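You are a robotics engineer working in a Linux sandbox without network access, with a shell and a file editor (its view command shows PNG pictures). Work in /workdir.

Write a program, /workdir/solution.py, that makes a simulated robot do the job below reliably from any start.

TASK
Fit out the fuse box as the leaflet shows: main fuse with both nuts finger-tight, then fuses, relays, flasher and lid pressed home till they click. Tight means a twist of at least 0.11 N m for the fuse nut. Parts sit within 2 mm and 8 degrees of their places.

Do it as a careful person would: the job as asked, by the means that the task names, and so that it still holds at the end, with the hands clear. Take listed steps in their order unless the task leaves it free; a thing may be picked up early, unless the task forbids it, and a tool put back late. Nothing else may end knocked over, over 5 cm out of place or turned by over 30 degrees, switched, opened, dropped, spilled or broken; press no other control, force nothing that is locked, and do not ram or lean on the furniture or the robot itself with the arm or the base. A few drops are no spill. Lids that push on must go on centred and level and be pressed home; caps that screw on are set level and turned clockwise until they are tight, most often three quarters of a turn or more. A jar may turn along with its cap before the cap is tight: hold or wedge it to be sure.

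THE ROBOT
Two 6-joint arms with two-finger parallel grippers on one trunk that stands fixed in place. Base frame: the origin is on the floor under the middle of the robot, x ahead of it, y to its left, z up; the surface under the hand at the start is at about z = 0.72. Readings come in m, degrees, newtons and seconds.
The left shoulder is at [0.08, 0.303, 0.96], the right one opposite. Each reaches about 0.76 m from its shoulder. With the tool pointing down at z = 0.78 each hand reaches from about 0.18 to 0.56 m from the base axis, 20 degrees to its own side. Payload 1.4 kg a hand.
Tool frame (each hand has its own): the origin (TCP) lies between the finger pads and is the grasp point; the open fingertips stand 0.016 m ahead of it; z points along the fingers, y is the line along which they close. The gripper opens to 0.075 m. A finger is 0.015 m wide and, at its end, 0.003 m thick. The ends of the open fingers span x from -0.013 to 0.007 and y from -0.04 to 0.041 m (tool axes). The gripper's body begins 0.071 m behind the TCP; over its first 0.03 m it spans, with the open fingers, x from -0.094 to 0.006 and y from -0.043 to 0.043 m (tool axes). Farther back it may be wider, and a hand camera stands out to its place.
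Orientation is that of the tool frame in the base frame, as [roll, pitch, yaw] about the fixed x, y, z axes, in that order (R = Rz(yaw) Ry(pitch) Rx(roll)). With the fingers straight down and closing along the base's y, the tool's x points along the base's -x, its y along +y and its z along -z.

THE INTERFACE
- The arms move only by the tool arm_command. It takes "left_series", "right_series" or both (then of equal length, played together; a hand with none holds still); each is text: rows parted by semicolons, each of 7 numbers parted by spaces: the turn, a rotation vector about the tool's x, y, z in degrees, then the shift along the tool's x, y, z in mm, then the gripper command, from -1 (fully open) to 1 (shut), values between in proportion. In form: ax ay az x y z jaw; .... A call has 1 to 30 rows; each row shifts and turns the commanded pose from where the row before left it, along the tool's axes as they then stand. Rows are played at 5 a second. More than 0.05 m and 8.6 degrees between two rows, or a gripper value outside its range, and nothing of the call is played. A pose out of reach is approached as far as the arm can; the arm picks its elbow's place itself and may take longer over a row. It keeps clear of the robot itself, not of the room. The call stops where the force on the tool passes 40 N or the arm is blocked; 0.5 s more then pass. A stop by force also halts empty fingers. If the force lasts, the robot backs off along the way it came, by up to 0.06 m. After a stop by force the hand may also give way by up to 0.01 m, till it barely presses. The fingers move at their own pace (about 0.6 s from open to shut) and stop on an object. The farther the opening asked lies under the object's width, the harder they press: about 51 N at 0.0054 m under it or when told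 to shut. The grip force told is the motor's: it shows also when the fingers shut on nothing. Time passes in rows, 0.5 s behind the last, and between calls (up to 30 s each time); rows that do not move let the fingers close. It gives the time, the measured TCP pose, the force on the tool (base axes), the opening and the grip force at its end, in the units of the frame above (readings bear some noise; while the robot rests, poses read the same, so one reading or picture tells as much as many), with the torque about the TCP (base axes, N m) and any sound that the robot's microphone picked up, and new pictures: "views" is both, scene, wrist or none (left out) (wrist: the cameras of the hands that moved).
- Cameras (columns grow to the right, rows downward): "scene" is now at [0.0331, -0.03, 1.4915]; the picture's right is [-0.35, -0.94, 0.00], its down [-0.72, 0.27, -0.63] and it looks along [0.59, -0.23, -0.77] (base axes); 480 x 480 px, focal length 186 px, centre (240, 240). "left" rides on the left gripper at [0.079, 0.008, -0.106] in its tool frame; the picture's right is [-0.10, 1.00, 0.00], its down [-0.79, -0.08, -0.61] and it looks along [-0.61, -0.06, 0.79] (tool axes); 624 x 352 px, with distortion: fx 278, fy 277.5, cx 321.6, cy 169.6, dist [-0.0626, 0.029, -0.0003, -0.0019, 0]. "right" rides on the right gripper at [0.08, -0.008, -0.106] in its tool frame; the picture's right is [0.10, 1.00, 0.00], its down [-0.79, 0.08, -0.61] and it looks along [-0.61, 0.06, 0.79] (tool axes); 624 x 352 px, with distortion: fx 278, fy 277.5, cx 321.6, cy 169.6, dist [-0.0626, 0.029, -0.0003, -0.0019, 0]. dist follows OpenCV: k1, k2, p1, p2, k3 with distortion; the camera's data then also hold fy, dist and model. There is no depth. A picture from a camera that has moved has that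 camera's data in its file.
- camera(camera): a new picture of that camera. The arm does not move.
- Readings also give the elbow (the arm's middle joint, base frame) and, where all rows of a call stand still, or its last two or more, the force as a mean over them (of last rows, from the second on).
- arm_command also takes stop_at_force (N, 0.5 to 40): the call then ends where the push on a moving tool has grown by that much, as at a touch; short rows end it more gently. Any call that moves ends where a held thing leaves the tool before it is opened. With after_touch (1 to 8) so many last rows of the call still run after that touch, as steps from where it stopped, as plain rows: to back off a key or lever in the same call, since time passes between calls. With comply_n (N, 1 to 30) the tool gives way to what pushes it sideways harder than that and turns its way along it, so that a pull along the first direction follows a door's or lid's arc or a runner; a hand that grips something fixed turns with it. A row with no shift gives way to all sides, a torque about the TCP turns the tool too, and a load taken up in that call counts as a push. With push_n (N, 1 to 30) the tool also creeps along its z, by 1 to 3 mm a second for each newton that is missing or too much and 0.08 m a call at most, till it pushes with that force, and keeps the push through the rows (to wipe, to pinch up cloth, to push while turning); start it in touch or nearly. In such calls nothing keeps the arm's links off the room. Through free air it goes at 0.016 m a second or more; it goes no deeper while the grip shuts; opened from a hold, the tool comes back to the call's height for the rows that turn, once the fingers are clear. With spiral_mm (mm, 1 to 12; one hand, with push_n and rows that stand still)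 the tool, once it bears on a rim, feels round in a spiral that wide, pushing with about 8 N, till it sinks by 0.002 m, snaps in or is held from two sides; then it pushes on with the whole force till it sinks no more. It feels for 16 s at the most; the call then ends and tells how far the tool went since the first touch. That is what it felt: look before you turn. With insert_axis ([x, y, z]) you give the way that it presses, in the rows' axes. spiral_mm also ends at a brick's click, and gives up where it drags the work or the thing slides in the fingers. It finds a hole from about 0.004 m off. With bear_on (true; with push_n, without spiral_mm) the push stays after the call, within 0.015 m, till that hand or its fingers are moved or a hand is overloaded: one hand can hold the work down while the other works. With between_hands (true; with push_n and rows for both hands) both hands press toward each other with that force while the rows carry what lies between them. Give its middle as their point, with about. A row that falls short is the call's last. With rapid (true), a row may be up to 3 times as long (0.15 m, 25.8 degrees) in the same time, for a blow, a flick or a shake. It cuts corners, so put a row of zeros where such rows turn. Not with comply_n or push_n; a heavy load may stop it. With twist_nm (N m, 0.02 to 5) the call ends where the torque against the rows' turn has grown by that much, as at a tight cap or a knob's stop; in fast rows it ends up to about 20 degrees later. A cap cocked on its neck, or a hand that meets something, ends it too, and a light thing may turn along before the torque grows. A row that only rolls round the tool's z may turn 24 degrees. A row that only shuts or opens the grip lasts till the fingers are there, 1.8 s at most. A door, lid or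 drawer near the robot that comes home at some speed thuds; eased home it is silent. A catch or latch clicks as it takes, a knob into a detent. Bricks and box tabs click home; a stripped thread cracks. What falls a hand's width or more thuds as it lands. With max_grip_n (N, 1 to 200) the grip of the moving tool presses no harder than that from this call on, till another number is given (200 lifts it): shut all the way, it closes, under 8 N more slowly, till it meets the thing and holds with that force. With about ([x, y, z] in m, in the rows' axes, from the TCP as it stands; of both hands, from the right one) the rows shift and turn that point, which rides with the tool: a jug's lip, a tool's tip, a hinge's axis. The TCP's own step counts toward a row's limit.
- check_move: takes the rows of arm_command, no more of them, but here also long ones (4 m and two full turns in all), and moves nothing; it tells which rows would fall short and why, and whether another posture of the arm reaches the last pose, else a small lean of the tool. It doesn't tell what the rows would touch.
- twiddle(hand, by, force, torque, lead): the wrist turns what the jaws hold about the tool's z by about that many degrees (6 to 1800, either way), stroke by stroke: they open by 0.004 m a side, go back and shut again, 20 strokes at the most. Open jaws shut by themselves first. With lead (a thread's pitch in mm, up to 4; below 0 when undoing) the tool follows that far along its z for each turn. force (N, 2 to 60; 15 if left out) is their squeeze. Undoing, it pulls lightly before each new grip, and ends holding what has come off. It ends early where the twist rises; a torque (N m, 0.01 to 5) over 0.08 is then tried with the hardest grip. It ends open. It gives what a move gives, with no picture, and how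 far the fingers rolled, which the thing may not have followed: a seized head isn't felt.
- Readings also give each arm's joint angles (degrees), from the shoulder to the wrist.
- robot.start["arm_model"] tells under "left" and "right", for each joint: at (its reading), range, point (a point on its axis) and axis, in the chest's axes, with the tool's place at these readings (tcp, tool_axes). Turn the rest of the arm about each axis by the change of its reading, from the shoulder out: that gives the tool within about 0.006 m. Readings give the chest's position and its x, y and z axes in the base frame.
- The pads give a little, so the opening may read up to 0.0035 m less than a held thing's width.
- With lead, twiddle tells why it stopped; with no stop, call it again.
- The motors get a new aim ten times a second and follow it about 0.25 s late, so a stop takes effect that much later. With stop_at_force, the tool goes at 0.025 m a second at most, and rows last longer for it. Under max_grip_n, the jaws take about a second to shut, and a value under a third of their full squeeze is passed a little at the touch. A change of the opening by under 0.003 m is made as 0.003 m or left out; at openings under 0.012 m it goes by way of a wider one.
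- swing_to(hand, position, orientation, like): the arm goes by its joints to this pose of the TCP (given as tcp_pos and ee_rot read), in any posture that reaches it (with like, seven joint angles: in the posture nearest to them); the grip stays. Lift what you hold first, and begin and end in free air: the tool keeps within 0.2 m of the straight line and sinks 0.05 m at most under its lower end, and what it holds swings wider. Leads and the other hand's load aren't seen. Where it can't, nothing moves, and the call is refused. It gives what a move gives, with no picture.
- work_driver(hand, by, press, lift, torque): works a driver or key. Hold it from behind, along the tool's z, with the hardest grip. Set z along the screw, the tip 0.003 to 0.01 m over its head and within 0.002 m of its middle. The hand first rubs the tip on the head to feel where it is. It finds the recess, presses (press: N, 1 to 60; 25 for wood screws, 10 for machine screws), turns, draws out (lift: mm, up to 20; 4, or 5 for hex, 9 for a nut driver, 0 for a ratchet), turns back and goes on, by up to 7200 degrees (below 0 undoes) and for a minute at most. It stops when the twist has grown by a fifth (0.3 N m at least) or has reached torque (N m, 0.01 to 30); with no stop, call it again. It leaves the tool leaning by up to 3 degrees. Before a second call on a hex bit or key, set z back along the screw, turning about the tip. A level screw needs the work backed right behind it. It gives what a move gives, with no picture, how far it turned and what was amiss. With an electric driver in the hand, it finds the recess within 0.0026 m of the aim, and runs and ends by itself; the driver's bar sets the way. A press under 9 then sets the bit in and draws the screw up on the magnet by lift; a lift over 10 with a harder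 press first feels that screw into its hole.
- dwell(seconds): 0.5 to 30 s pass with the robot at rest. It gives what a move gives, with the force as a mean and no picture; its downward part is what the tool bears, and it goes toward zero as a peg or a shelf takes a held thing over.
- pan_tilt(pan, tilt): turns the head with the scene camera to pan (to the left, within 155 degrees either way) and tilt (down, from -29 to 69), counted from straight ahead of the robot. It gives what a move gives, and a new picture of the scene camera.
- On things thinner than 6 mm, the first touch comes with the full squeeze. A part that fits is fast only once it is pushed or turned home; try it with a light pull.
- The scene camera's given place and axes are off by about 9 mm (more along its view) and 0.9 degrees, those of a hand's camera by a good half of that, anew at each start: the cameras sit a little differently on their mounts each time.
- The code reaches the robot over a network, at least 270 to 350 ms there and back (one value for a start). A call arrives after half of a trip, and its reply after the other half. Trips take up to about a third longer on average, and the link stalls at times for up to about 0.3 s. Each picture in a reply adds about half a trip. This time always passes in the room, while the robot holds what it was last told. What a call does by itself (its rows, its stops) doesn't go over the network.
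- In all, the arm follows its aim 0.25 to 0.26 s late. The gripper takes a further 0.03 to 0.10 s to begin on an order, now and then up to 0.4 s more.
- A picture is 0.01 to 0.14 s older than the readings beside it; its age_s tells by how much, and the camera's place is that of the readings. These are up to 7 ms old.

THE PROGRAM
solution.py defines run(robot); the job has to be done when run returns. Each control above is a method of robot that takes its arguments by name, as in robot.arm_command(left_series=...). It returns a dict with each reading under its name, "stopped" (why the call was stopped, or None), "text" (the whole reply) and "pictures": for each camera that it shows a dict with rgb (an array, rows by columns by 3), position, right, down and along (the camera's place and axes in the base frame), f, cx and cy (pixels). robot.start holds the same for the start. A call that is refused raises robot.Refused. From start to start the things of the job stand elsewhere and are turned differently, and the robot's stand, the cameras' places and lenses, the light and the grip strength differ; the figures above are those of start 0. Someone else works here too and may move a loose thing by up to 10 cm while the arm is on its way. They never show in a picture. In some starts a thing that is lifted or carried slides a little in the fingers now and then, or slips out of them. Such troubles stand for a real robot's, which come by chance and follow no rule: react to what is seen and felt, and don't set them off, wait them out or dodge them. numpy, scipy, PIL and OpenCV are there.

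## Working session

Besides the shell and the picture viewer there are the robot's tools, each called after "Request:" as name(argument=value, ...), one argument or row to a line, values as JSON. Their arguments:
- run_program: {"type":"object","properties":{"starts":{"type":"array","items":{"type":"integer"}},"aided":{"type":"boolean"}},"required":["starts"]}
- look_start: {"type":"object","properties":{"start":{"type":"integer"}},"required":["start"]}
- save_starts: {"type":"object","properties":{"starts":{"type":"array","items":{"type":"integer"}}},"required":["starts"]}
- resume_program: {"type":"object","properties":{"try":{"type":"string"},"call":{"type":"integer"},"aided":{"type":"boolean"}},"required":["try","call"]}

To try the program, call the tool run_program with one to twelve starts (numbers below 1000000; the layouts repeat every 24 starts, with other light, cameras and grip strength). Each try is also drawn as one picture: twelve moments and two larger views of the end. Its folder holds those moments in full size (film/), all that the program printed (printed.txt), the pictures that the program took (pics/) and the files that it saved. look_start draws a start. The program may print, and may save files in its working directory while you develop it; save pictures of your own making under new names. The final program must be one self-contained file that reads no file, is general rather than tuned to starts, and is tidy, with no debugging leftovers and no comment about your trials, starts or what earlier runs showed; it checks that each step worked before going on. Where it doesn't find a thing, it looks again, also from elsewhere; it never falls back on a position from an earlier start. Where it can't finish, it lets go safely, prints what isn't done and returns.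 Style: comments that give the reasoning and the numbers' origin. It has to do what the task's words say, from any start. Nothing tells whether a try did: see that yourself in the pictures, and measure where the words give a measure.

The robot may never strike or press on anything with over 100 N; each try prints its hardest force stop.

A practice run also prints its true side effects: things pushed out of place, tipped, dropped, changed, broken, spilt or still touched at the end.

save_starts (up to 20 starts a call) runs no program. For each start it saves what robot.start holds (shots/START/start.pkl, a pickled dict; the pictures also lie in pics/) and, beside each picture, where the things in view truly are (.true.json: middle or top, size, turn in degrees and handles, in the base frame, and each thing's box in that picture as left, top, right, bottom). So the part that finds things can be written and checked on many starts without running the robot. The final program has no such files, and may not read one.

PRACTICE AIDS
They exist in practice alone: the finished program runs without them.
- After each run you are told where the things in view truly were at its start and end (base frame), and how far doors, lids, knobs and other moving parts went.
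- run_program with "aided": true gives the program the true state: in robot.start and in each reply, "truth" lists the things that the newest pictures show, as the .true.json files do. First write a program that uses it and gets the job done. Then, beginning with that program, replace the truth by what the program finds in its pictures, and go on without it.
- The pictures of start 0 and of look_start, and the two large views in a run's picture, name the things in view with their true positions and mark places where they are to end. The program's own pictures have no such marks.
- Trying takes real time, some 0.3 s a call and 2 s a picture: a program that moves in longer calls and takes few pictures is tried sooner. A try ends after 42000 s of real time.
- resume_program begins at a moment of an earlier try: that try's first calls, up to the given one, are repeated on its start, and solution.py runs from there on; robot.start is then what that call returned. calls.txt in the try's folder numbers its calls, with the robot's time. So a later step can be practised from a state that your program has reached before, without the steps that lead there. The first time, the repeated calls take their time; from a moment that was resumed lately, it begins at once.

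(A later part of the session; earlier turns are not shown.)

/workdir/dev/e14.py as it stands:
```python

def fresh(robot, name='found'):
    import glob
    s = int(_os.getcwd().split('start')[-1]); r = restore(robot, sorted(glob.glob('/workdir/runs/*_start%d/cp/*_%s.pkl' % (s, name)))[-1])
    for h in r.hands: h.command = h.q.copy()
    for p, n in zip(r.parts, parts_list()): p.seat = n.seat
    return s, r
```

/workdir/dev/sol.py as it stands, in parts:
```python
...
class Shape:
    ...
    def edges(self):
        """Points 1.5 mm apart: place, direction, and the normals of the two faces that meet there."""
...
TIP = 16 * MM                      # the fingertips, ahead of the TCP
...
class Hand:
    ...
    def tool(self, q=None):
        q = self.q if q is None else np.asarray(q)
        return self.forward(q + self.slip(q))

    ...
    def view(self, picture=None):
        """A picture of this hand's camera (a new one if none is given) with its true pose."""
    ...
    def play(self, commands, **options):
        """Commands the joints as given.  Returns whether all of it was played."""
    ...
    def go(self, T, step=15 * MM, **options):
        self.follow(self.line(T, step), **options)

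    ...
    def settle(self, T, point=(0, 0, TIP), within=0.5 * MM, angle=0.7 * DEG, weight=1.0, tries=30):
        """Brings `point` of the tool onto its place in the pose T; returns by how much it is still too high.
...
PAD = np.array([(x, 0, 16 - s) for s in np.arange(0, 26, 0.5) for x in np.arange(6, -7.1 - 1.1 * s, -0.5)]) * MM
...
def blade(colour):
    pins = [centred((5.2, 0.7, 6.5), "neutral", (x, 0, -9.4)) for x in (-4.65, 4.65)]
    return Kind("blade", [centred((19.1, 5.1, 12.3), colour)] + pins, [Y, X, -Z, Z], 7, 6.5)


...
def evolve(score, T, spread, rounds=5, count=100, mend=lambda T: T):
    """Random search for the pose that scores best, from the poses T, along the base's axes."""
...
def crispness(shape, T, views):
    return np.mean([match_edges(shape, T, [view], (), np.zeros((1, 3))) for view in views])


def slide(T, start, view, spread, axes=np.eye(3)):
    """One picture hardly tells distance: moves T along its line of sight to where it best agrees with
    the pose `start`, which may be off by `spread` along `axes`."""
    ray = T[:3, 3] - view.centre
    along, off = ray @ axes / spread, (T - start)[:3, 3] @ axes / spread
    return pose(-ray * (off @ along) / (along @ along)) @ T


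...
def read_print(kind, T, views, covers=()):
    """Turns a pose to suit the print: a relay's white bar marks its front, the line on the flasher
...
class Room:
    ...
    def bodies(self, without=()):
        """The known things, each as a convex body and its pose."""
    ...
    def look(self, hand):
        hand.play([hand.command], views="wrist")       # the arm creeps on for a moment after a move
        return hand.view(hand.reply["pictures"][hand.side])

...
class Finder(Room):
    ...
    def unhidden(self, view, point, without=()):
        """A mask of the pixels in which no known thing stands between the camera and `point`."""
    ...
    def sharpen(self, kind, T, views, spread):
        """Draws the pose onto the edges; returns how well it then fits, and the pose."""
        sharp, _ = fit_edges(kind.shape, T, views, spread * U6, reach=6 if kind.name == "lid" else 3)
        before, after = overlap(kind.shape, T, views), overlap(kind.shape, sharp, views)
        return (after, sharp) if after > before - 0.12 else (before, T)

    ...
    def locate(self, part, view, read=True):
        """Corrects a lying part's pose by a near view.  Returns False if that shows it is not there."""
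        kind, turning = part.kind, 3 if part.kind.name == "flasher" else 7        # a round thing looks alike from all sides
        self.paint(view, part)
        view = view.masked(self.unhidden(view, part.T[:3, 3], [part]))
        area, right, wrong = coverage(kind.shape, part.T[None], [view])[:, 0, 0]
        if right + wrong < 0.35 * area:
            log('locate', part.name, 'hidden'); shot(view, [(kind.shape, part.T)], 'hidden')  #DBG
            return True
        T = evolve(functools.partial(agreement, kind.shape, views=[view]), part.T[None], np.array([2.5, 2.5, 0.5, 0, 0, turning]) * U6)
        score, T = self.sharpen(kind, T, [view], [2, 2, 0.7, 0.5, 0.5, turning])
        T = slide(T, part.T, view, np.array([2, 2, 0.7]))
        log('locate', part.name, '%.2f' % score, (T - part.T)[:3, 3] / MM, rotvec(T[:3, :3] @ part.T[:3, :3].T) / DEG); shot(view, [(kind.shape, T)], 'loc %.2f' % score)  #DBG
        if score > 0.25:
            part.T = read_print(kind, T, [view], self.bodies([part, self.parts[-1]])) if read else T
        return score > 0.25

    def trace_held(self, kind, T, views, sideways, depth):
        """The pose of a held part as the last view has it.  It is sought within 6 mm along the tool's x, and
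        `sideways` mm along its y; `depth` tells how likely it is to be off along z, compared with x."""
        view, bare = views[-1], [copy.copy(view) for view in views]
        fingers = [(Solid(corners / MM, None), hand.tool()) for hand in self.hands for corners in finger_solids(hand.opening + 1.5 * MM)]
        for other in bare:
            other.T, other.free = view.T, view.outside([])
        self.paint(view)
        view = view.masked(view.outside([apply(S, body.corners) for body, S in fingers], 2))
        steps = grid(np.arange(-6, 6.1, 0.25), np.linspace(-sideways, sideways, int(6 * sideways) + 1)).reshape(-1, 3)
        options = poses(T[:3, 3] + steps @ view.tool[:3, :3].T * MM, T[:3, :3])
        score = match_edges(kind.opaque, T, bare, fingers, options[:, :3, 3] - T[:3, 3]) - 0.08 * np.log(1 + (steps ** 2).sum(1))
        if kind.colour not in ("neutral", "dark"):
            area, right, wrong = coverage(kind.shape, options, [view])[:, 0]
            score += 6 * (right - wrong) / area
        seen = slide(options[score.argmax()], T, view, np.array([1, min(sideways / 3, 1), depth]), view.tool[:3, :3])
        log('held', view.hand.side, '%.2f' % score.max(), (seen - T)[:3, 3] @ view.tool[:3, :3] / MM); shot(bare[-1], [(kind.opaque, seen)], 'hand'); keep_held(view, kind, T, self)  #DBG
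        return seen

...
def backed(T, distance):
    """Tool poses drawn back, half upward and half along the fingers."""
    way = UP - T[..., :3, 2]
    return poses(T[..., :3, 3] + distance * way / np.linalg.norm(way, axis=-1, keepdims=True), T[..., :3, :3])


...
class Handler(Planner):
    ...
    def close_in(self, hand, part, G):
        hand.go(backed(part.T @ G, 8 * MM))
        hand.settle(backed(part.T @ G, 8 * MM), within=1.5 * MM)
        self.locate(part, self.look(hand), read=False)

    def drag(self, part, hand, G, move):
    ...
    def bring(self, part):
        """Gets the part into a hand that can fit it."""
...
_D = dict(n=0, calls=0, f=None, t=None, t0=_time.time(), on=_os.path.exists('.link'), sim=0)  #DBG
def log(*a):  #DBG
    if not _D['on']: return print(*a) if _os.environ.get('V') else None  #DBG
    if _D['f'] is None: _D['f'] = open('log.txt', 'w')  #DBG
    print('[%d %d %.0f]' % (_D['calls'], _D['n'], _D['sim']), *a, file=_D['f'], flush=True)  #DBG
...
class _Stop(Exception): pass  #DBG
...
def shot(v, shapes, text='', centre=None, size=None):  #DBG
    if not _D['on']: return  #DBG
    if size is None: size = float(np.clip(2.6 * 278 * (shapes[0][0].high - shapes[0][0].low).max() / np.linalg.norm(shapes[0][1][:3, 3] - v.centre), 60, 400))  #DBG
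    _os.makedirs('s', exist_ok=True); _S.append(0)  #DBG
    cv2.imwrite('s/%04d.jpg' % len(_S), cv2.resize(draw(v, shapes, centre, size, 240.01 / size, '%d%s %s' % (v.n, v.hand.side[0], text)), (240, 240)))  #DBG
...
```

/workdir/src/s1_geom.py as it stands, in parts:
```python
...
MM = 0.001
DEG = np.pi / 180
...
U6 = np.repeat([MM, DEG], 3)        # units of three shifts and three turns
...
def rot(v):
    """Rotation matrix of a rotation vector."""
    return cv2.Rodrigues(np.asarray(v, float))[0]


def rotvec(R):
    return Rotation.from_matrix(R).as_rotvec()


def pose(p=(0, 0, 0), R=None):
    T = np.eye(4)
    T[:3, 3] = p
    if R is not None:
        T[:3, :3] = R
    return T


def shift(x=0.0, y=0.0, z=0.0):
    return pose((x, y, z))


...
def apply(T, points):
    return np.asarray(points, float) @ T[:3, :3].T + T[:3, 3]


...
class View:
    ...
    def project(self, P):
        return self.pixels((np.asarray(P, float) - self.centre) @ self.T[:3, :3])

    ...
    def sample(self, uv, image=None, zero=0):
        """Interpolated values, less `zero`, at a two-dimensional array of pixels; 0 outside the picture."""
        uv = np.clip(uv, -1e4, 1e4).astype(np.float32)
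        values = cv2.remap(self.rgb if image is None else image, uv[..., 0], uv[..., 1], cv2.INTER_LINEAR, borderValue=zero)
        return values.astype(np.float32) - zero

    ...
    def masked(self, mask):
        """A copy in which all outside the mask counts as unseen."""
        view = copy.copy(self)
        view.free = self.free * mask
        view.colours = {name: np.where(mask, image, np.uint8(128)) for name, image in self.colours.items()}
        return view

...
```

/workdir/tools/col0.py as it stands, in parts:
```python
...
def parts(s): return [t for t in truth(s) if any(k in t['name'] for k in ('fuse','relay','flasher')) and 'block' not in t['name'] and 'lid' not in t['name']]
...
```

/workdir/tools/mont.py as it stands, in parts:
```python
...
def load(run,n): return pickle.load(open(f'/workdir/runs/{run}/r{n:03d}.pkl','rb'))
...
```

```bash
cd /workdir && cat > dev/e18.py <<'E'

def tr(h, text):
    h.play([h.command] * 2, views='both')
    log(text, apply(h.tool(), (0, 0, TIP)) / MM, h.force, h.moment, h.opening, h.heard, [(t['name'][:5], t['centre'], t['yaw'], t['tilt'], t['foot_top_z']) for t in h.reply['truth'] if 'block' in t['name'] or 'ten' in t['name'] and t['centre'][1] < -0.3])
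def run(robot):
    s, r = fresh(robot); _D['limit'] = 9 * 60
    def withdraw(h, distance=0):
        T = h.tool(); tr(h, 'start'); foot = apply(h.grip, h.load.kind.foot)
        for k in range(1, 6):
            h.settle(shift(z=2 * k * MM) @ T, foot); tr(h, 'lift %d' % (2 * k))
        for axis in (Y, X, Z):
            for k in range(3):
                for a in (4, -4): h.go(shift(z=10 * MM) @ T @ pose(foot, rot(axis * a * DEG)) @ pose(-foot), learn=False)
                tr(h, 'wiggle %s' % axis)
        raise _Stop()
    r.withdraw = withdraw
    try: r.bring(r.parts[12])
    except _Stop: pass
E
tools/ed dev/e14.py dev/e18.py <<'E'
sub('s3k','[Y, X, -Z, Z], 7, 6.5)','[Y, X, Z], 7, 6.5)')
cut('s6','''        view = view.masked(self.unhidden(view, part.T[:3, 3], [part]))
        area''','''    def trace_held''','''        view = view.masked(self.unhidden(view, part.T[:3, 3], [part]))
        shown = view.sample(view.project(apply(part.T, kind.opaque.edges[:1])), view.free).mean()
        T = evolve(functools.partial(agreement, kind.shape, views=[view]), part.T[None], np.array([2.5, 2.5, 0.5, 0, 0, turning]) * U6)
        score, T = self.sharpen(kind, T, [view], [2, 2, 0.7, 0.5, 0.5, turning])
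        T = slide(T, part.T, view, np.array([2, 2, 0.7]))
        better = crispness(kind.shape, T, [view]) > 0.9 * crispness(kind.shape, part.T, [view])
        log('locate', part.name, '%.2f shown %.2f' % (score, shown), better, (T - part.T)[:3, 3] / MM, rotvec(T[:3, :3] @ part.T[:3, :3].T) / DEG); shot(view, [(kind.shape, T)], 'loc %.2f %.2f %d' % (score, shown, better))  #DBG
        if better and score > (0.25 if shown > 0.8 else 0.45):
            part.T = read_print(kind, T, [view], self.bodies([part, self.parts[-1]])) if read else T
        return score > 0.25 or shown < 0.6

''')
sub('s8','''        hand.go(backed(part.T @ G, 8 * MM))
        hand.settle(backed(part.T @ G, 8 * MM), within=1.5 * MM)
        self.locate(part, self.look(hand), read=False)
''','''        """A move ends some millimetres off, so the fingers are set right before they pass the part's top."""
        depth = apply(part.T, part.kind.body.corners)[:, 2].max() - apply(part.T @ G, PAD)[:, 2].min()
        above = backed(part.T @ G, np.clip(depth + 5 * MM, 8 * MM, 30 * MM))
        hand.go(above)
        hand.settle(above, within=1.5 * MM)
        self.locate(part, self.look(hand), read=False)
        if depth > 8 * MM:
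            hand.go(backed(part.T @ G, 4 * MM), 5 * MM)
''')
E
grep -n "def masked" -A8 src/s1_geom.py
```

```text
177:    def masked(self, mask):
178-        """A copy in which all outside the mask counts as unseen."""
179-        view = copy.copy(self)
180-        view.free = self.free * mask
181-        view.colours = {name: np.where(mask, image, np.uint8(128)) for name, image in self.colours.items()}
182-        return view
183-
184-    def outside(self, bodies, margin=0):
185-        """A mask of the pixels that show none of the convex bodies, each given by its points."""
```

Request:
run_program(
  starts=[23],
  aided=true,
)

```text
start 23: the program crashed; ended at 161 s after 111 calls; force stops 0; side effects: none; picture: runs/043_start23/film.png
truly, at the start (base frame, m): main fuse middle [0.301, 0.059, 0.726], turned -132.0 degrees; ten amp fuse middle [0.478, -0.374, 0.739], turned 13.0 degrees; fifteen amp fuse middle [0.396, -0.464, 0.722], turned 49.0 degrees; twenty amp fuse middle [0.677, -0.311, 0.722], turned 1.0 degrees; ten amp fuse middle [0.669, -0.123, 0.722], turned -98.0 degrees; thirty amp fuse middle [0.368, -0.101, 0.722], turned -70.0 degrees; fifteen amp fuse middle [0.276, -0.352, 0.722], turned -159.0 degrees; five amp fuse middle [0.46, -0.199, 0.722], turned 135.0 degrees; twenty amp fuse middle [0.534, -0.159, 0.729], turned -144.0 degrees; horn relay middle [0.29, -0.131, 0.734], turned -68.0 degrees; fan relay middle [0.585, -0.166, 0.734], turned -179.0 degrees; pump relay middle [0.595, -0.054, 0.734], turned 87.0 degrees; flasher unit middle [0.356, -0.293, 0.734], turned -135.0 degrees; cartridge fuse middle [0.421, -0.359, 0.726], turned 124.0 degrees; cartridge fuse middle [0.716, -0.182, 0.726], turned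 -158.0 degrees; fuse nut middle [0.554, 0.089, 0.725], turned -52.0 degrees
truly, at the end (base frame, m): main fuse middle [0.301, 0.059, 0.726], turned -132.0 degrees; ten amp fuse middle [0.481, -0.373, 0.743], turned 17.0 degrees; fifteen amp fuse middle [0.396, -0.464, 0.722], turned 49.0 degrees; twenty amp fuse middle [0.677, -0.311, 0.722], turned 1.0 degrees; ten amp fuse middle [0.669, -0.123, 0.722], turned -98.0 degrees; thirty amp fuse middle [0.368, -0.101, 0.722], turned -70.0 degrees; fifteen amp fuse middle [0.276, -0.352, 0.722], turned -159.0 degrees; five amp fuse middle [0.46, -0.199, 0.722], turned 135.0 degrees; horn relay middle [0.29, -0.131, 0.734], turned -68.0 degrees; fan relay middle [0.59, -0.149, 0.734], turned -142.0 degrees; pump relay middle [0.595, -0.054, 0.734], turned 87.0 degrees; flasher unit middle [0.356, -0.293, 0.734], turned -135.0 degrees; cartridge fuse middle [0.421, -0.359, 0.726], turned 124.0 degrees; fuse nut middle [0.554, 0.089, 0.725], turned -52.0 degrees; fuse nut middle [0.298, 0.256, 0.725], turned -174.0 degrees; fuse box lid middle [0.522, 0.247, 0.749], turned 97.0 degrees
Traceback (most recent call last):
  File "solution.py", line 2501, in run
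    try: r.bring(r.parts[12])
         ~~~~~~~^^^^^^^^^^^^^
  File "solution.py", line 2108, in bring
    self.pick(hand, part, grip, opening)
    ~~~~~~~~~^^^^^^^^^^^^^^^^^^^^^^^^^^^
  File "solution.py", line 2040, in pick
    self.withdraw(hand)
    ~~~~~~~~~~~~~^^^^^^
  File "solution.py", line 2497, in withdraw
    for a in (4, -4): h.go(shift(z=10 * MM) @ T @ pose(foot, rot(axis * a * DEG)) @ pose(-foot), learn=False)
                      ~~~~^^^^^^^^^^^^^^^^^^^^^^^^^^^^^^^^^^^^^^^^^^^^^^^^^^^^^^^^^^^^^^^^^^^^^^^^^^^^^^^^^^^
  File "solution.py", line 577, in go
    self.follow(self.line(T, step), **options)
    ~~~~~~~~~~~^^^^^^^^^^^^^^^^^^^^^^^^^^^^^^^
  File "solution.py", line 549, in follow
    self.must_play(commands + commands[-1:] * 2 + [at], **options)
    ~~~~~~~~~~~~~~^^^^^^^^^^^^^^^^^^^^^^^^^^^^^^^^^^^^^^^^^^^^^^^^
  File "solution.py", line 536, in must_play
    raise Trouble("the %s arm was stopped: %s" % (self.side, self.stop))
<run_path>.Trouble: the right arm was stopped: stopped in row 6 (right hand): the held thing left the tool; the commanded pose is now the measured one
```

```bash
cd /workdir && grep -v "settled\|drift" runs/043_start23/log.txt | sed -E 's/ +/ /g' | cut -c1-260
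```

```text
[0 0 0] restore /workdir/runs/036_start23/cp/0000500.2_found.pkl 0.0
[0 0 0] PICK 10 A fuse of slot 4 right [0. 0. 1.] [0. 1. 0.] 0 0 0.0070 0.0211
[5 1 14] locate 10 A fuse of slot 4 0.65 shown 1.00 True [ 2.64 -0.26 0.12] [ 0.02 -0. 4.51]
[9 2 19] locate 10 A fuse of slot 4 0.76 shown 1.00 True [-1.03 0.22 -0.06] [-0.17 0.34 2.51]
[15 2 27] shut right 0.004 0.0051
[16 2 29] start [ 477.68 -374.29 744.93] [ 0.45 -0.2 -0.33] [-0.04 0.09 -0.05] 0.004 [('ten a', [0.479, -0.375, 0.739], 19.0, 1, [0.73, 0.749])]
[38 2 56] lift 2 [ 476.2 -374.95 745.59] [ 0.07 -0.26 -0.77] [-0.01 0.09 -0.01] 0.004 [('ten a', [0.477, -0.375, 0.74], 19.0, 1, [0.73, 0.75])]
[61 2 86] lift 4 [ 475.76 -373.9 747.21] [ 0.95 -0.18 -2.2 ] [ 0. 0.08 -0.01] 0.0037 [('ten a', [0.477, -0.375, 0.741], 19.0, 2, [0.732, 0.751])]
[77 2 106] lift 6 [ 477.07 -374.25 749.57] [ 0.35 -0.09 -2.19] [-0.02 0.04 -0.02] 0.0037 [('ten a', [0.478, -0.376, 0.744], 19.0, 2, [0.734, 0.753])]
[87 2 120] lift 8 [ 477.09 -374.6 752.41] [ 0.14 -0.11 -2.32] [0. 0.04 0.01] 0.0037 [('ten a', [0.478, -0.376, 0.747], 19.0, 2, [0.737, 0.756])]
[91 2 126] lift 10 [ 477.58 -374.6 754.22] [ 0.02 0.18 -1.68] [-0.03 0.07 -0.01] 0.0037 [('ten a', [0.479, -0.375, 0.748], 19.0, 3, [0.739, 0.758])]
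[94 2 131] wiggle [0. 1. 0.] [ 472.54 -372.36 757.87] [ 0.37 0.24 -1.65] [0.01 0.12 0.01] 0.0037 [('ten a', [0.474, -0.373, 0.752], 18.0, 4, [0.742, 0.762])]
[97 2 136] wiggle [0. 1. 0.] [ 472.48 -371.48 760.34] [ 0.28 -0.5 -1.29] [0.04 0.13 0.02] 0.0037 [('ten a', [0.474, -0.372, 0.755], 19.0, 5, [0.745, 0.765])]
[100 2 142] wiggle [0. 1. 0.] [ 472.54 -371.28 759.63] [-0.71 0.33 -1.52] [0.01 0.1 0.01] 0.0037 [('ten a', [0.474, -0.372, 0.754], 19.0, 5, [0.744, 0.764])]
[103 2 147] wiggle [1. 0. 0.] [ 472.11 -374.28 754.87] [ 0.85 -0.12 -1.92] [0.01 0.11 0.02] 0.0037 [('ten a', [0.473, -0.375, 0.748], 19.0, 3, [0.739, 0.758])]
[106 2 153] wiggle [1. 0. 0.] [ 474.08 -374.53 755.38] [-0.09 -0.2 -1.97] [0.03 0.06 0. ] 0.0037 [('ten a', [0.475, -0.376, 0.749], 19.0, 3, [0.739, 0.758])]
[109 2 158] wiggle [1. 0. 0.] [ 474.85 -374.4 756.45] [ 0.12 -0.44 -1.62] [0.01 0.04 0.01] 0.0037 [('ten a', [0.476, -0.375, 0.75], 19.0, 3, [0.74, 0.759])]
```

```bash
cd /workdir; ls; wc -l src/*
```

```text
dev
pics
runs
shots
solution.py
src
start0
tools
    61 src/dbg.py
   194 src/s1_geom.py
    74 src/s1h_shape.py
   372 src/s2_arm.py
   148 src/s3_box.py
   152 src/s3k_kinds.py
    55 src/s4_cal.py
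   241 src/s4v_vision.py
   217 src/s5_room.py
   264 src/s6_find.py
   236 src/s7_plan.py
   167 src/s8_work.py
   296 src/s9_fit.py
  2477 total
```

```bash
cd /workdir; cat src/s9_fit.py
```

```text
# ---------------------------------------------------------------- fitting

PROBES = 12
FORCES = (5.0, 12.0, 20.0, 27.0, 32.0)        # push fits go home at 5 to 25 N; the arm stops at 40
LID_TILT = 4 * DEG     # one corner can be right down while the others are still clear of the box
NUT_GRIP = 30.0        # with this squeeze the fingers slip over a nut's corners at 0.2 N m or more


def say(trouble):
    import traceback; return log('TROUBLE', trouble, '' if isinstance(trouble, Trouble) else traceback.format_exc())  #DBG
    print("Trouble: %s." % trouble)


def next_probe(missed):
    """The likeliest place of a slot, given the places where the part did not go in.  The aim is good
    to about 1.3 mm, and a slot takes a part from about 1 mm off."""
    cells = grid(*[np.arange(-5, 5.1, 0.25) * MM] * 2)
    belief = (1 + ((cells / MM / (3.0, 2.0, 1.0)) ** 2).sum(-1)) ** -3        # the fingers centre it along y
    for place in missed:
        belief *= 1 - 0.9 * np.exp(-(((cells - place)[..., :2] / MM) ** 4).sum(-1))
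    return cells.reshape(-1, 3)[cv2.blur(belief, (7, 7)).argmax()]


class Fitter(Handler):
    def offset(self, hand, seat):
        """How far the held part's foot is from its place, by the box's marks."""
        view, foot = self.look(hand), hand.load.kind.foot
        hand.check_load()
        P = inv(self.box_in(view)) @ view.tool @ hand.grip
        log('at', (apply(P, foot) - apply(seat, foot)) / MM, rotvec(P[:3, :3] @ seat[:3, :3].T) / DEG, hand.force, hand.heard); shot(view, [(hand.load.kind.shape, view.tool @ hand.grip)], 'at')  #DBG
        return apply(P, foot) - apply(seat, foot)

    def set_down(self, hand, seat, aim, margin):
        """Steers the held part by the box's marks to `margin` above the box, `aim` off its seat, and
        lowers it until it touches.  Returns where it has got to."""
        kind = hand.load.kind
        foot = apply(hand.grip, kind.foot)
        way, above = hand.lever(foot)[1], pose(aim + kind.entry * UP) @ seat @ inv(hand.grip)
        hand.go(shift(z=margin + 2 * MM) @ hand.box @ above, learn=False)
        hand.rebase()
        more = hand.settle(lambda view: pose(way / way[2] * margin) @ self.box_in(view) @ above, foot, margin / 5, weight=0.35)
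        hand.dip(1.3 * margin + more, 2.0)
        return self.offset(hand, seat)

    def gauge(self, hand, height):
        """The held part stands on the box, and so should be at its height of entry.  One camera cannot tell
        how far along its line of sight the part is, so that is where the error lies.  Returns the correction."""
        ray = hand.grip[:3, 3] - hand.eye[:3, 3]
        ray *= np.clip(hand.load.kind.entry - height, -5 * MM, 5 * MM) / (hand.tool()[2, :3] @ ray)
        hand.grip[:3, 3] += ray
        log('gauge %.1f' % ((hand.load.kind.entry - height) / MM), hand.grip[:3, 3] / MM)  #DBG
        return (inv(hand.box) @ hand.tool())[:3, :3] @ ray

    def push_in(self, hand, seat, height):
        """Presses the held part down for as long as it gives way.  Returns whether it went home, and its height."""
        kind = hand.load.kind
        loose, rest = kind.name in ("main", "nut"), THREAD * (kind.name == "nut")
        for force in (3.0, 3.0, 5.0, 5.0, 8.0) if loose else FORCES:
            if force > (3 if loose else 12) and height > kind.entry - 1.2 * MM:        # it has not found its slot
                break
            hand.press(shift(z=-np.clip(height - rest, 0, 3 * MM)) @ hand.tool(), apply(hand.grip, kind.foot), -force * UP)
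            log('pressed', force, hand.force)  #DBG
            hand.ease()
            height = self.offset(hand, seat)[2]
            if height < rest + 1.5 * MM if loose else hand.clicked():
                return True, height
        return loose and height < rest + 0.35 * (kind.entry - rest), height

    def insert(self, hand, seat):
        """Feels for the held part's slot and presses it home, or sets it on its studs."""
        part, kind = hand.load, hand.load.kind
        if not kind.flat:        # a handover leaves some 2 mm of doubt: set it down beside its slot first
            self.gauge(hand, self.set_down(hand, seat, -3.7 * MM * Y, 4.5 * MM)[2])
        missed, drift = [], np.zeros(3)
        for probe in range(1, PROBES + 1):
            aim = next_probe(missed) - drift
            landed = self.set_down(hand, seat, aim, 2 * MM)
            home, height = self.push_in(hand, seat, landed[2])
            if home:
                return hand.set_opening(hand.opening + RELEASE)
            if height < 0.3 * kind.entry:
                raise Trouble("the %s did not click" % part.name)
            drift += ((landed - aim) * (1, 1, 0) - drift) / (probe + 1)
            correction = self.gauge(hand, height)
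            missed = [place + correction for place in missed + [landed]]
            if probe % 4 == 0:
                before = hand.grip[:3, 3].copy()
                self.hover(hand, seat)
                missed *= bool(np.linalg.norm(hand.grip[:3, 3] - before) < 1.5 * MM)
        raise Trouble("the %s did not go in" % part.name)

    def hook(self, hand, seat, corner):
        """Lowers one corner of the tilted lid beside the box's raised top, draws it against that, and lays
        the lid level.  Returns its height."""
        pivot, inward = np.r_[BOX_HALF, 0] * corner, unit(self.box[:3, :3] @ -corner)
        tilted = pose(pivot, rot(unit(np.cross(UP, corner)) * LID_TILT)) @ pose(-pivot) @ seat @ inv(hand.grip)
        above, rim = pose((4 * corner + 9 * UP) * MM) @ tilted, apply(inv(tilted), pivot)
        hand.go(shift(z=0.012) @ hand.tool(), learn=False)
        hand.go(hand.box @ above)
        hand.rebase()
        hand.settle(lambda view: self.box_in(view) @ above, rim, 1 * MM, weight=0.5)
        hand.press(shift(z=-9 * MM) @ hand.tool(), rim, -1.0 * UP)
        self.offset(hand, seat)  #DBG
        hand.press(hand.box @ tilted, rim, 4.0 * inward - 1.0 * UP, onward=True)
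        self.offset(hand, seat)  #DBG
        hand.press(hand.box @ seat @ inv(hand.grip), apply(hand.grip, hand.load.kind.foot), 5.0 * inward - 5.0 * UP, onward=True)
        self.offset(hand, seat)  #DBG
        hand.ease()
        return self.offset(hand, seat)[2]

    def cover(self, hand, seat):
        """The lid fits round the box's top more closely than the arm can aim, so the top has to guide it."""
        self.gauge(hand, self.set_down(hand, seat, 3 * MM * Y, 4.5 * MM)[2])
        for corner in np.array([(-1, 1, 0), (1, -1, 0), (-1, -1, 0), (1, 1, 0)] * 2):
            home, height = self.push_in(hand, seat, self.hook(hand, seat, corner))
            if home or height < 0.5 * hand.load.kind.entry:
                width, T = hand.opening, hand.tool()
                hand.set_opening(width + 2 * RELEASE)
                for force in FORCES:        # the grip may have held it askew: the fingertips press beside the handle
                    if not hand.clicked():
                        hand.press(shift(z=-4 * MM) @ T, (0, 0, TIP), -force * UP)
                        log('pressed', force, hand.force, (hand.tool() - T)[:3, 3] / MM, hand.heard)  #DBG
                        hand.ease()
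                if hand.clicked():
                    return
                hand.go(shift(z=2 * MM) @ T, learn=False)
                hand.settle(T, within=1 * MM)
                if not self.shut(hand, width + 1 * MM):
                    break
        raise Trouble("the lid did not click")

    def hover(self, hand, seat):
        T = shift(z=hand.load.kind.hover) @ self.box @ seat @ inv(hand.grip)
        if np.linalg.norm((T - hand.tool())[:2, 3]) < 0.01:
            hand.go(T, learn=False)
        self.in_hand(hand, T)

    def place(self, hand):
        """Takes the held part to its seat and fits it."""
        part, kind = hand.load, hand.load.kind
        seat = self.seating(hand, part, inv(hand.grip), hand.opening)[1]
        if seat is None:
            raise Trouble("the %s is badly held" % part.name)
        self.hover(hand, seat)
        hand.box, hand.heard = self.box, ""
        checkpoint(self, 'above ' + part.name)  #DBG
        (self.cover if kind.name == "lid" else self.insert)(hand, seat)
        hand.load, part.T, part.fitted = None, self.box @ shift(z=THREAD * (kind.name == "nut")) @ seat, True
        self.withdraw(hand, 0.03)
        shot(hand.view(), [(kind.shape, part.T)], 'done')  #DBG

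    def turn_nut(self, hand, path, step):
        """Grips the nut at the first pose and turns it to the last, `step` poses at a time.  Returns the
        poses passed, and whether it held still, so that its corners began to prise the fingers open."""
        hand.settle(shift(z=0.6 * NUT_LIFT) @ path[0], within=1.5 * MM)
        hand.settle(lambda view: self.box_in(view) @ inv(self.box) @ path[0], within=0.9 * MM)
        hand.jaw = 1.0
        hand.play([hand.command] * 4, max_grip_n=NUT_GRIP)
        if not 10.5 * MM < hand.opening < 15.5 * MM:
            raise Trouble("the fingers missed the nut")
        least, clockwise = hand.opening, np.sign(hand.solve(path[-1])[5] - hand.q[5])
        for k in range(1, len(path), step):
            postures = [hand.solve(T) for T in path[k:k + step]]
            hand.follow(postures, learn=False, push=2.0)
            least, lag = min(least, hand.opening), (postures[-1][5] - hand.q[5]) * clockwise
            log('  turn', k * 5, '%.4f' % hand.opening, '%.2f' % (lag / DEG), hand.force, hand.heard)  #DBG
            if hand.opening > least + 0.6 * MM and lag > 0.7 * DEG:
                return path[:k + step], True
        return path, False

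    def screw(self, part):
        """Runs a nut down its stud, stroke by stroke, until it has twice in a row withstood the fingers."""
        hand, held = self.fitting_grips(part)[0][1], 0
        hand.box = self.box
        hand.set_opening(NUT_OPENING)
        while held < 2:
            if part.turned > 11 * 2 * np.pi:
                raise Trouble("the %s does not tighten" % part.name)
            height = max(0.0, THREAD - PITCH * part.turned / (2 * np.pi))
            part.T = self.box @ shift(z=height) @ part.seat
            path = self.stroke(hand, part, height)
            if path is None:
                raise Trouble("the %s cannot be turned" % part.name)
            log('stroke %.0f' % (part.turned / DEG), len(path) * 5 - 5, hand.solve(path[0]) / DEG, hand.solve(path[-1]) / DEG)  #DBG
            self.travel(hand, hand.solve(shift(z=NUT_LIFT) @ path[0]))
            path, stuck = self.turn_nut(hand, path, 3 if height < 1.5 * MM else 12)
            held = held + 1 if stuck else 0
            part.turned += 0 if stuck else max(1, round((len(path) - 1) / 12)) * 60 * DEG
            hand.set_opening(NUT_OPENING)
            hand.follow([hand.solve(shift(z=NUT_LIFT) @ T) for T in [path[-1], *path[:0:-3], path[0]]])
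        hand.play([hand.command], max_grip_n=200)
        part.T = self.box @ part.seat
        self.withdraw(hand, 0.02)

    def recover(self):
        """After a mishap: hands clear, and what they hold back on the bench."""
        for hand in self.hands:
            hand.play([hand.q.copy()], max_grip_n=200)
            if hand.load is not None:
                hand.load.T = hand.tool() @ hand.grip
            if not hand.holding():
                if hand.load is not None:
                    hand.load.T[2, 3], hand.load = self.bench, None
                hand.set_opening(hand.opening + RELEASE * (hand.jaw == 1))
        for hand in sorted(self.hands, key=lambda hand: hand.load is not None):
            if self.room(hand, hand.tool())[0] < 0.015:
                self.withdraw(hand)
            elif np.linalg.norm((hand.tool() - self.other(hand).tool())[:3, 3]) < 0.06:
                hand.go(hand.tool() @ shift(z=-0.05))
        for hand in self.hands:
            if hand.load is not None:
                self.put_down(hand, self.fitting_grips(hand.load))

    def persist(self, step, part, tries):
        """Takes a step with a part; after a mishap it looks for the part and tries anew."""
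        for attempt in range(tries):
            try:
                if attempt or any(hand.load for hand in self.hands):
                    self.recover()
                if not part.fitted and (attempt or part.T is None):
                    self.search_again(part)
                if part.T is None:
                    print("The %s was not found." % part.name)
                    break
                return step(part)
            except (Trouble, self.robot.Refused, ValueError, IndexError) as trouble:
                say(trouble)
                checkpoint(self, 'trouble')  #DBG
        self.clear_hands()

    def clear_hands(self):
        for _ in range(3):
            try:
                self.recover()
                for hand in sorted(self.hands, key=lambda hand: -abs(hand.tool()[1, 3])):
                    self.park(hand)
                return
            except (Trouble, self.robot.Refused) as trouble:
                say(trouble)

    def gather(self, part):
        """Moves a part nearer now if the ones that are fitted before it would stand in the way."""
        for limit in (AWKWARD, AWKWARD, np.inf):
            later = copy.copy(self)
            later.parts = [copy.copy(other) for other in self.parts[:self.parts.index(part)]] + self.parts[self.parts.index(part):]
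            for other in later.parts[:self.parts.index(part)]:
                other.T = self.box @ other.seat
            if apply(inv(self.box), part.T[:3, 3])[0] < 0 or any(option[0] < AWKWARD for option in later.fetches(part)):
                return
            self.improve(part, self.fitting_grips(part), limit)

    def fit(self, part):
        if not part.fitted:
            self.place(self.bring(part))
        if part.kind.name == "nut":
            self.screw(part)
        part.done = True
        log('RESULT', part.name); checkpoint(self, 'done ' + part.name)  #DBG

    def prepare(self):
        for hand in self.hands:
            self.park(hand)
        self.find_box()
        for hand in self.nearest_first(self.box[:3, 3]):
            self.study_box(hand, (38, 135), 10)
            self.study_box(hand, (23, 30), 4)        # some errors show only when the arm is stretched
        checkpoint(self, 'calibrated')  #DBG
        self.search(self.parts)
        checkpoint(self, 'found')  #DBG

    def fit_all(self):
        """Follows the leaflet.  Nuts go only onto the main fuse, and the lid only onto a finished box."""
        main, lid = self.parts[0], self.parts[-1]
        for part in self.parts[1:-1]:
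            if part.T is not None and not part.fitted:
                self.persist(self.gather, part, 2)
        checkpoint(self, 'gathered')  #DBG
        for part in 2 * self.parts:
            before = self.parts[:-1] if part is lid else [main] * (part.kind.name == "nut")
            if not part.done and all(other.done for other in before):
                self.persist(self.fit, part, 5)


def run(robot):
    fitter = Fitter(robot)
    try:
        fitter.prepare()
        fitter.fit_all()
    except (Trouble, robot.Refused) as trouble:
        say(trouble)
    if fitter.box is not None:
        fitter.clear_hands()
    missing = [part.name for part in fitter.parts if not part.done]
    print("Not done: " + ", ".join(missing) if missing else "The fuse box is fitted out.")
```

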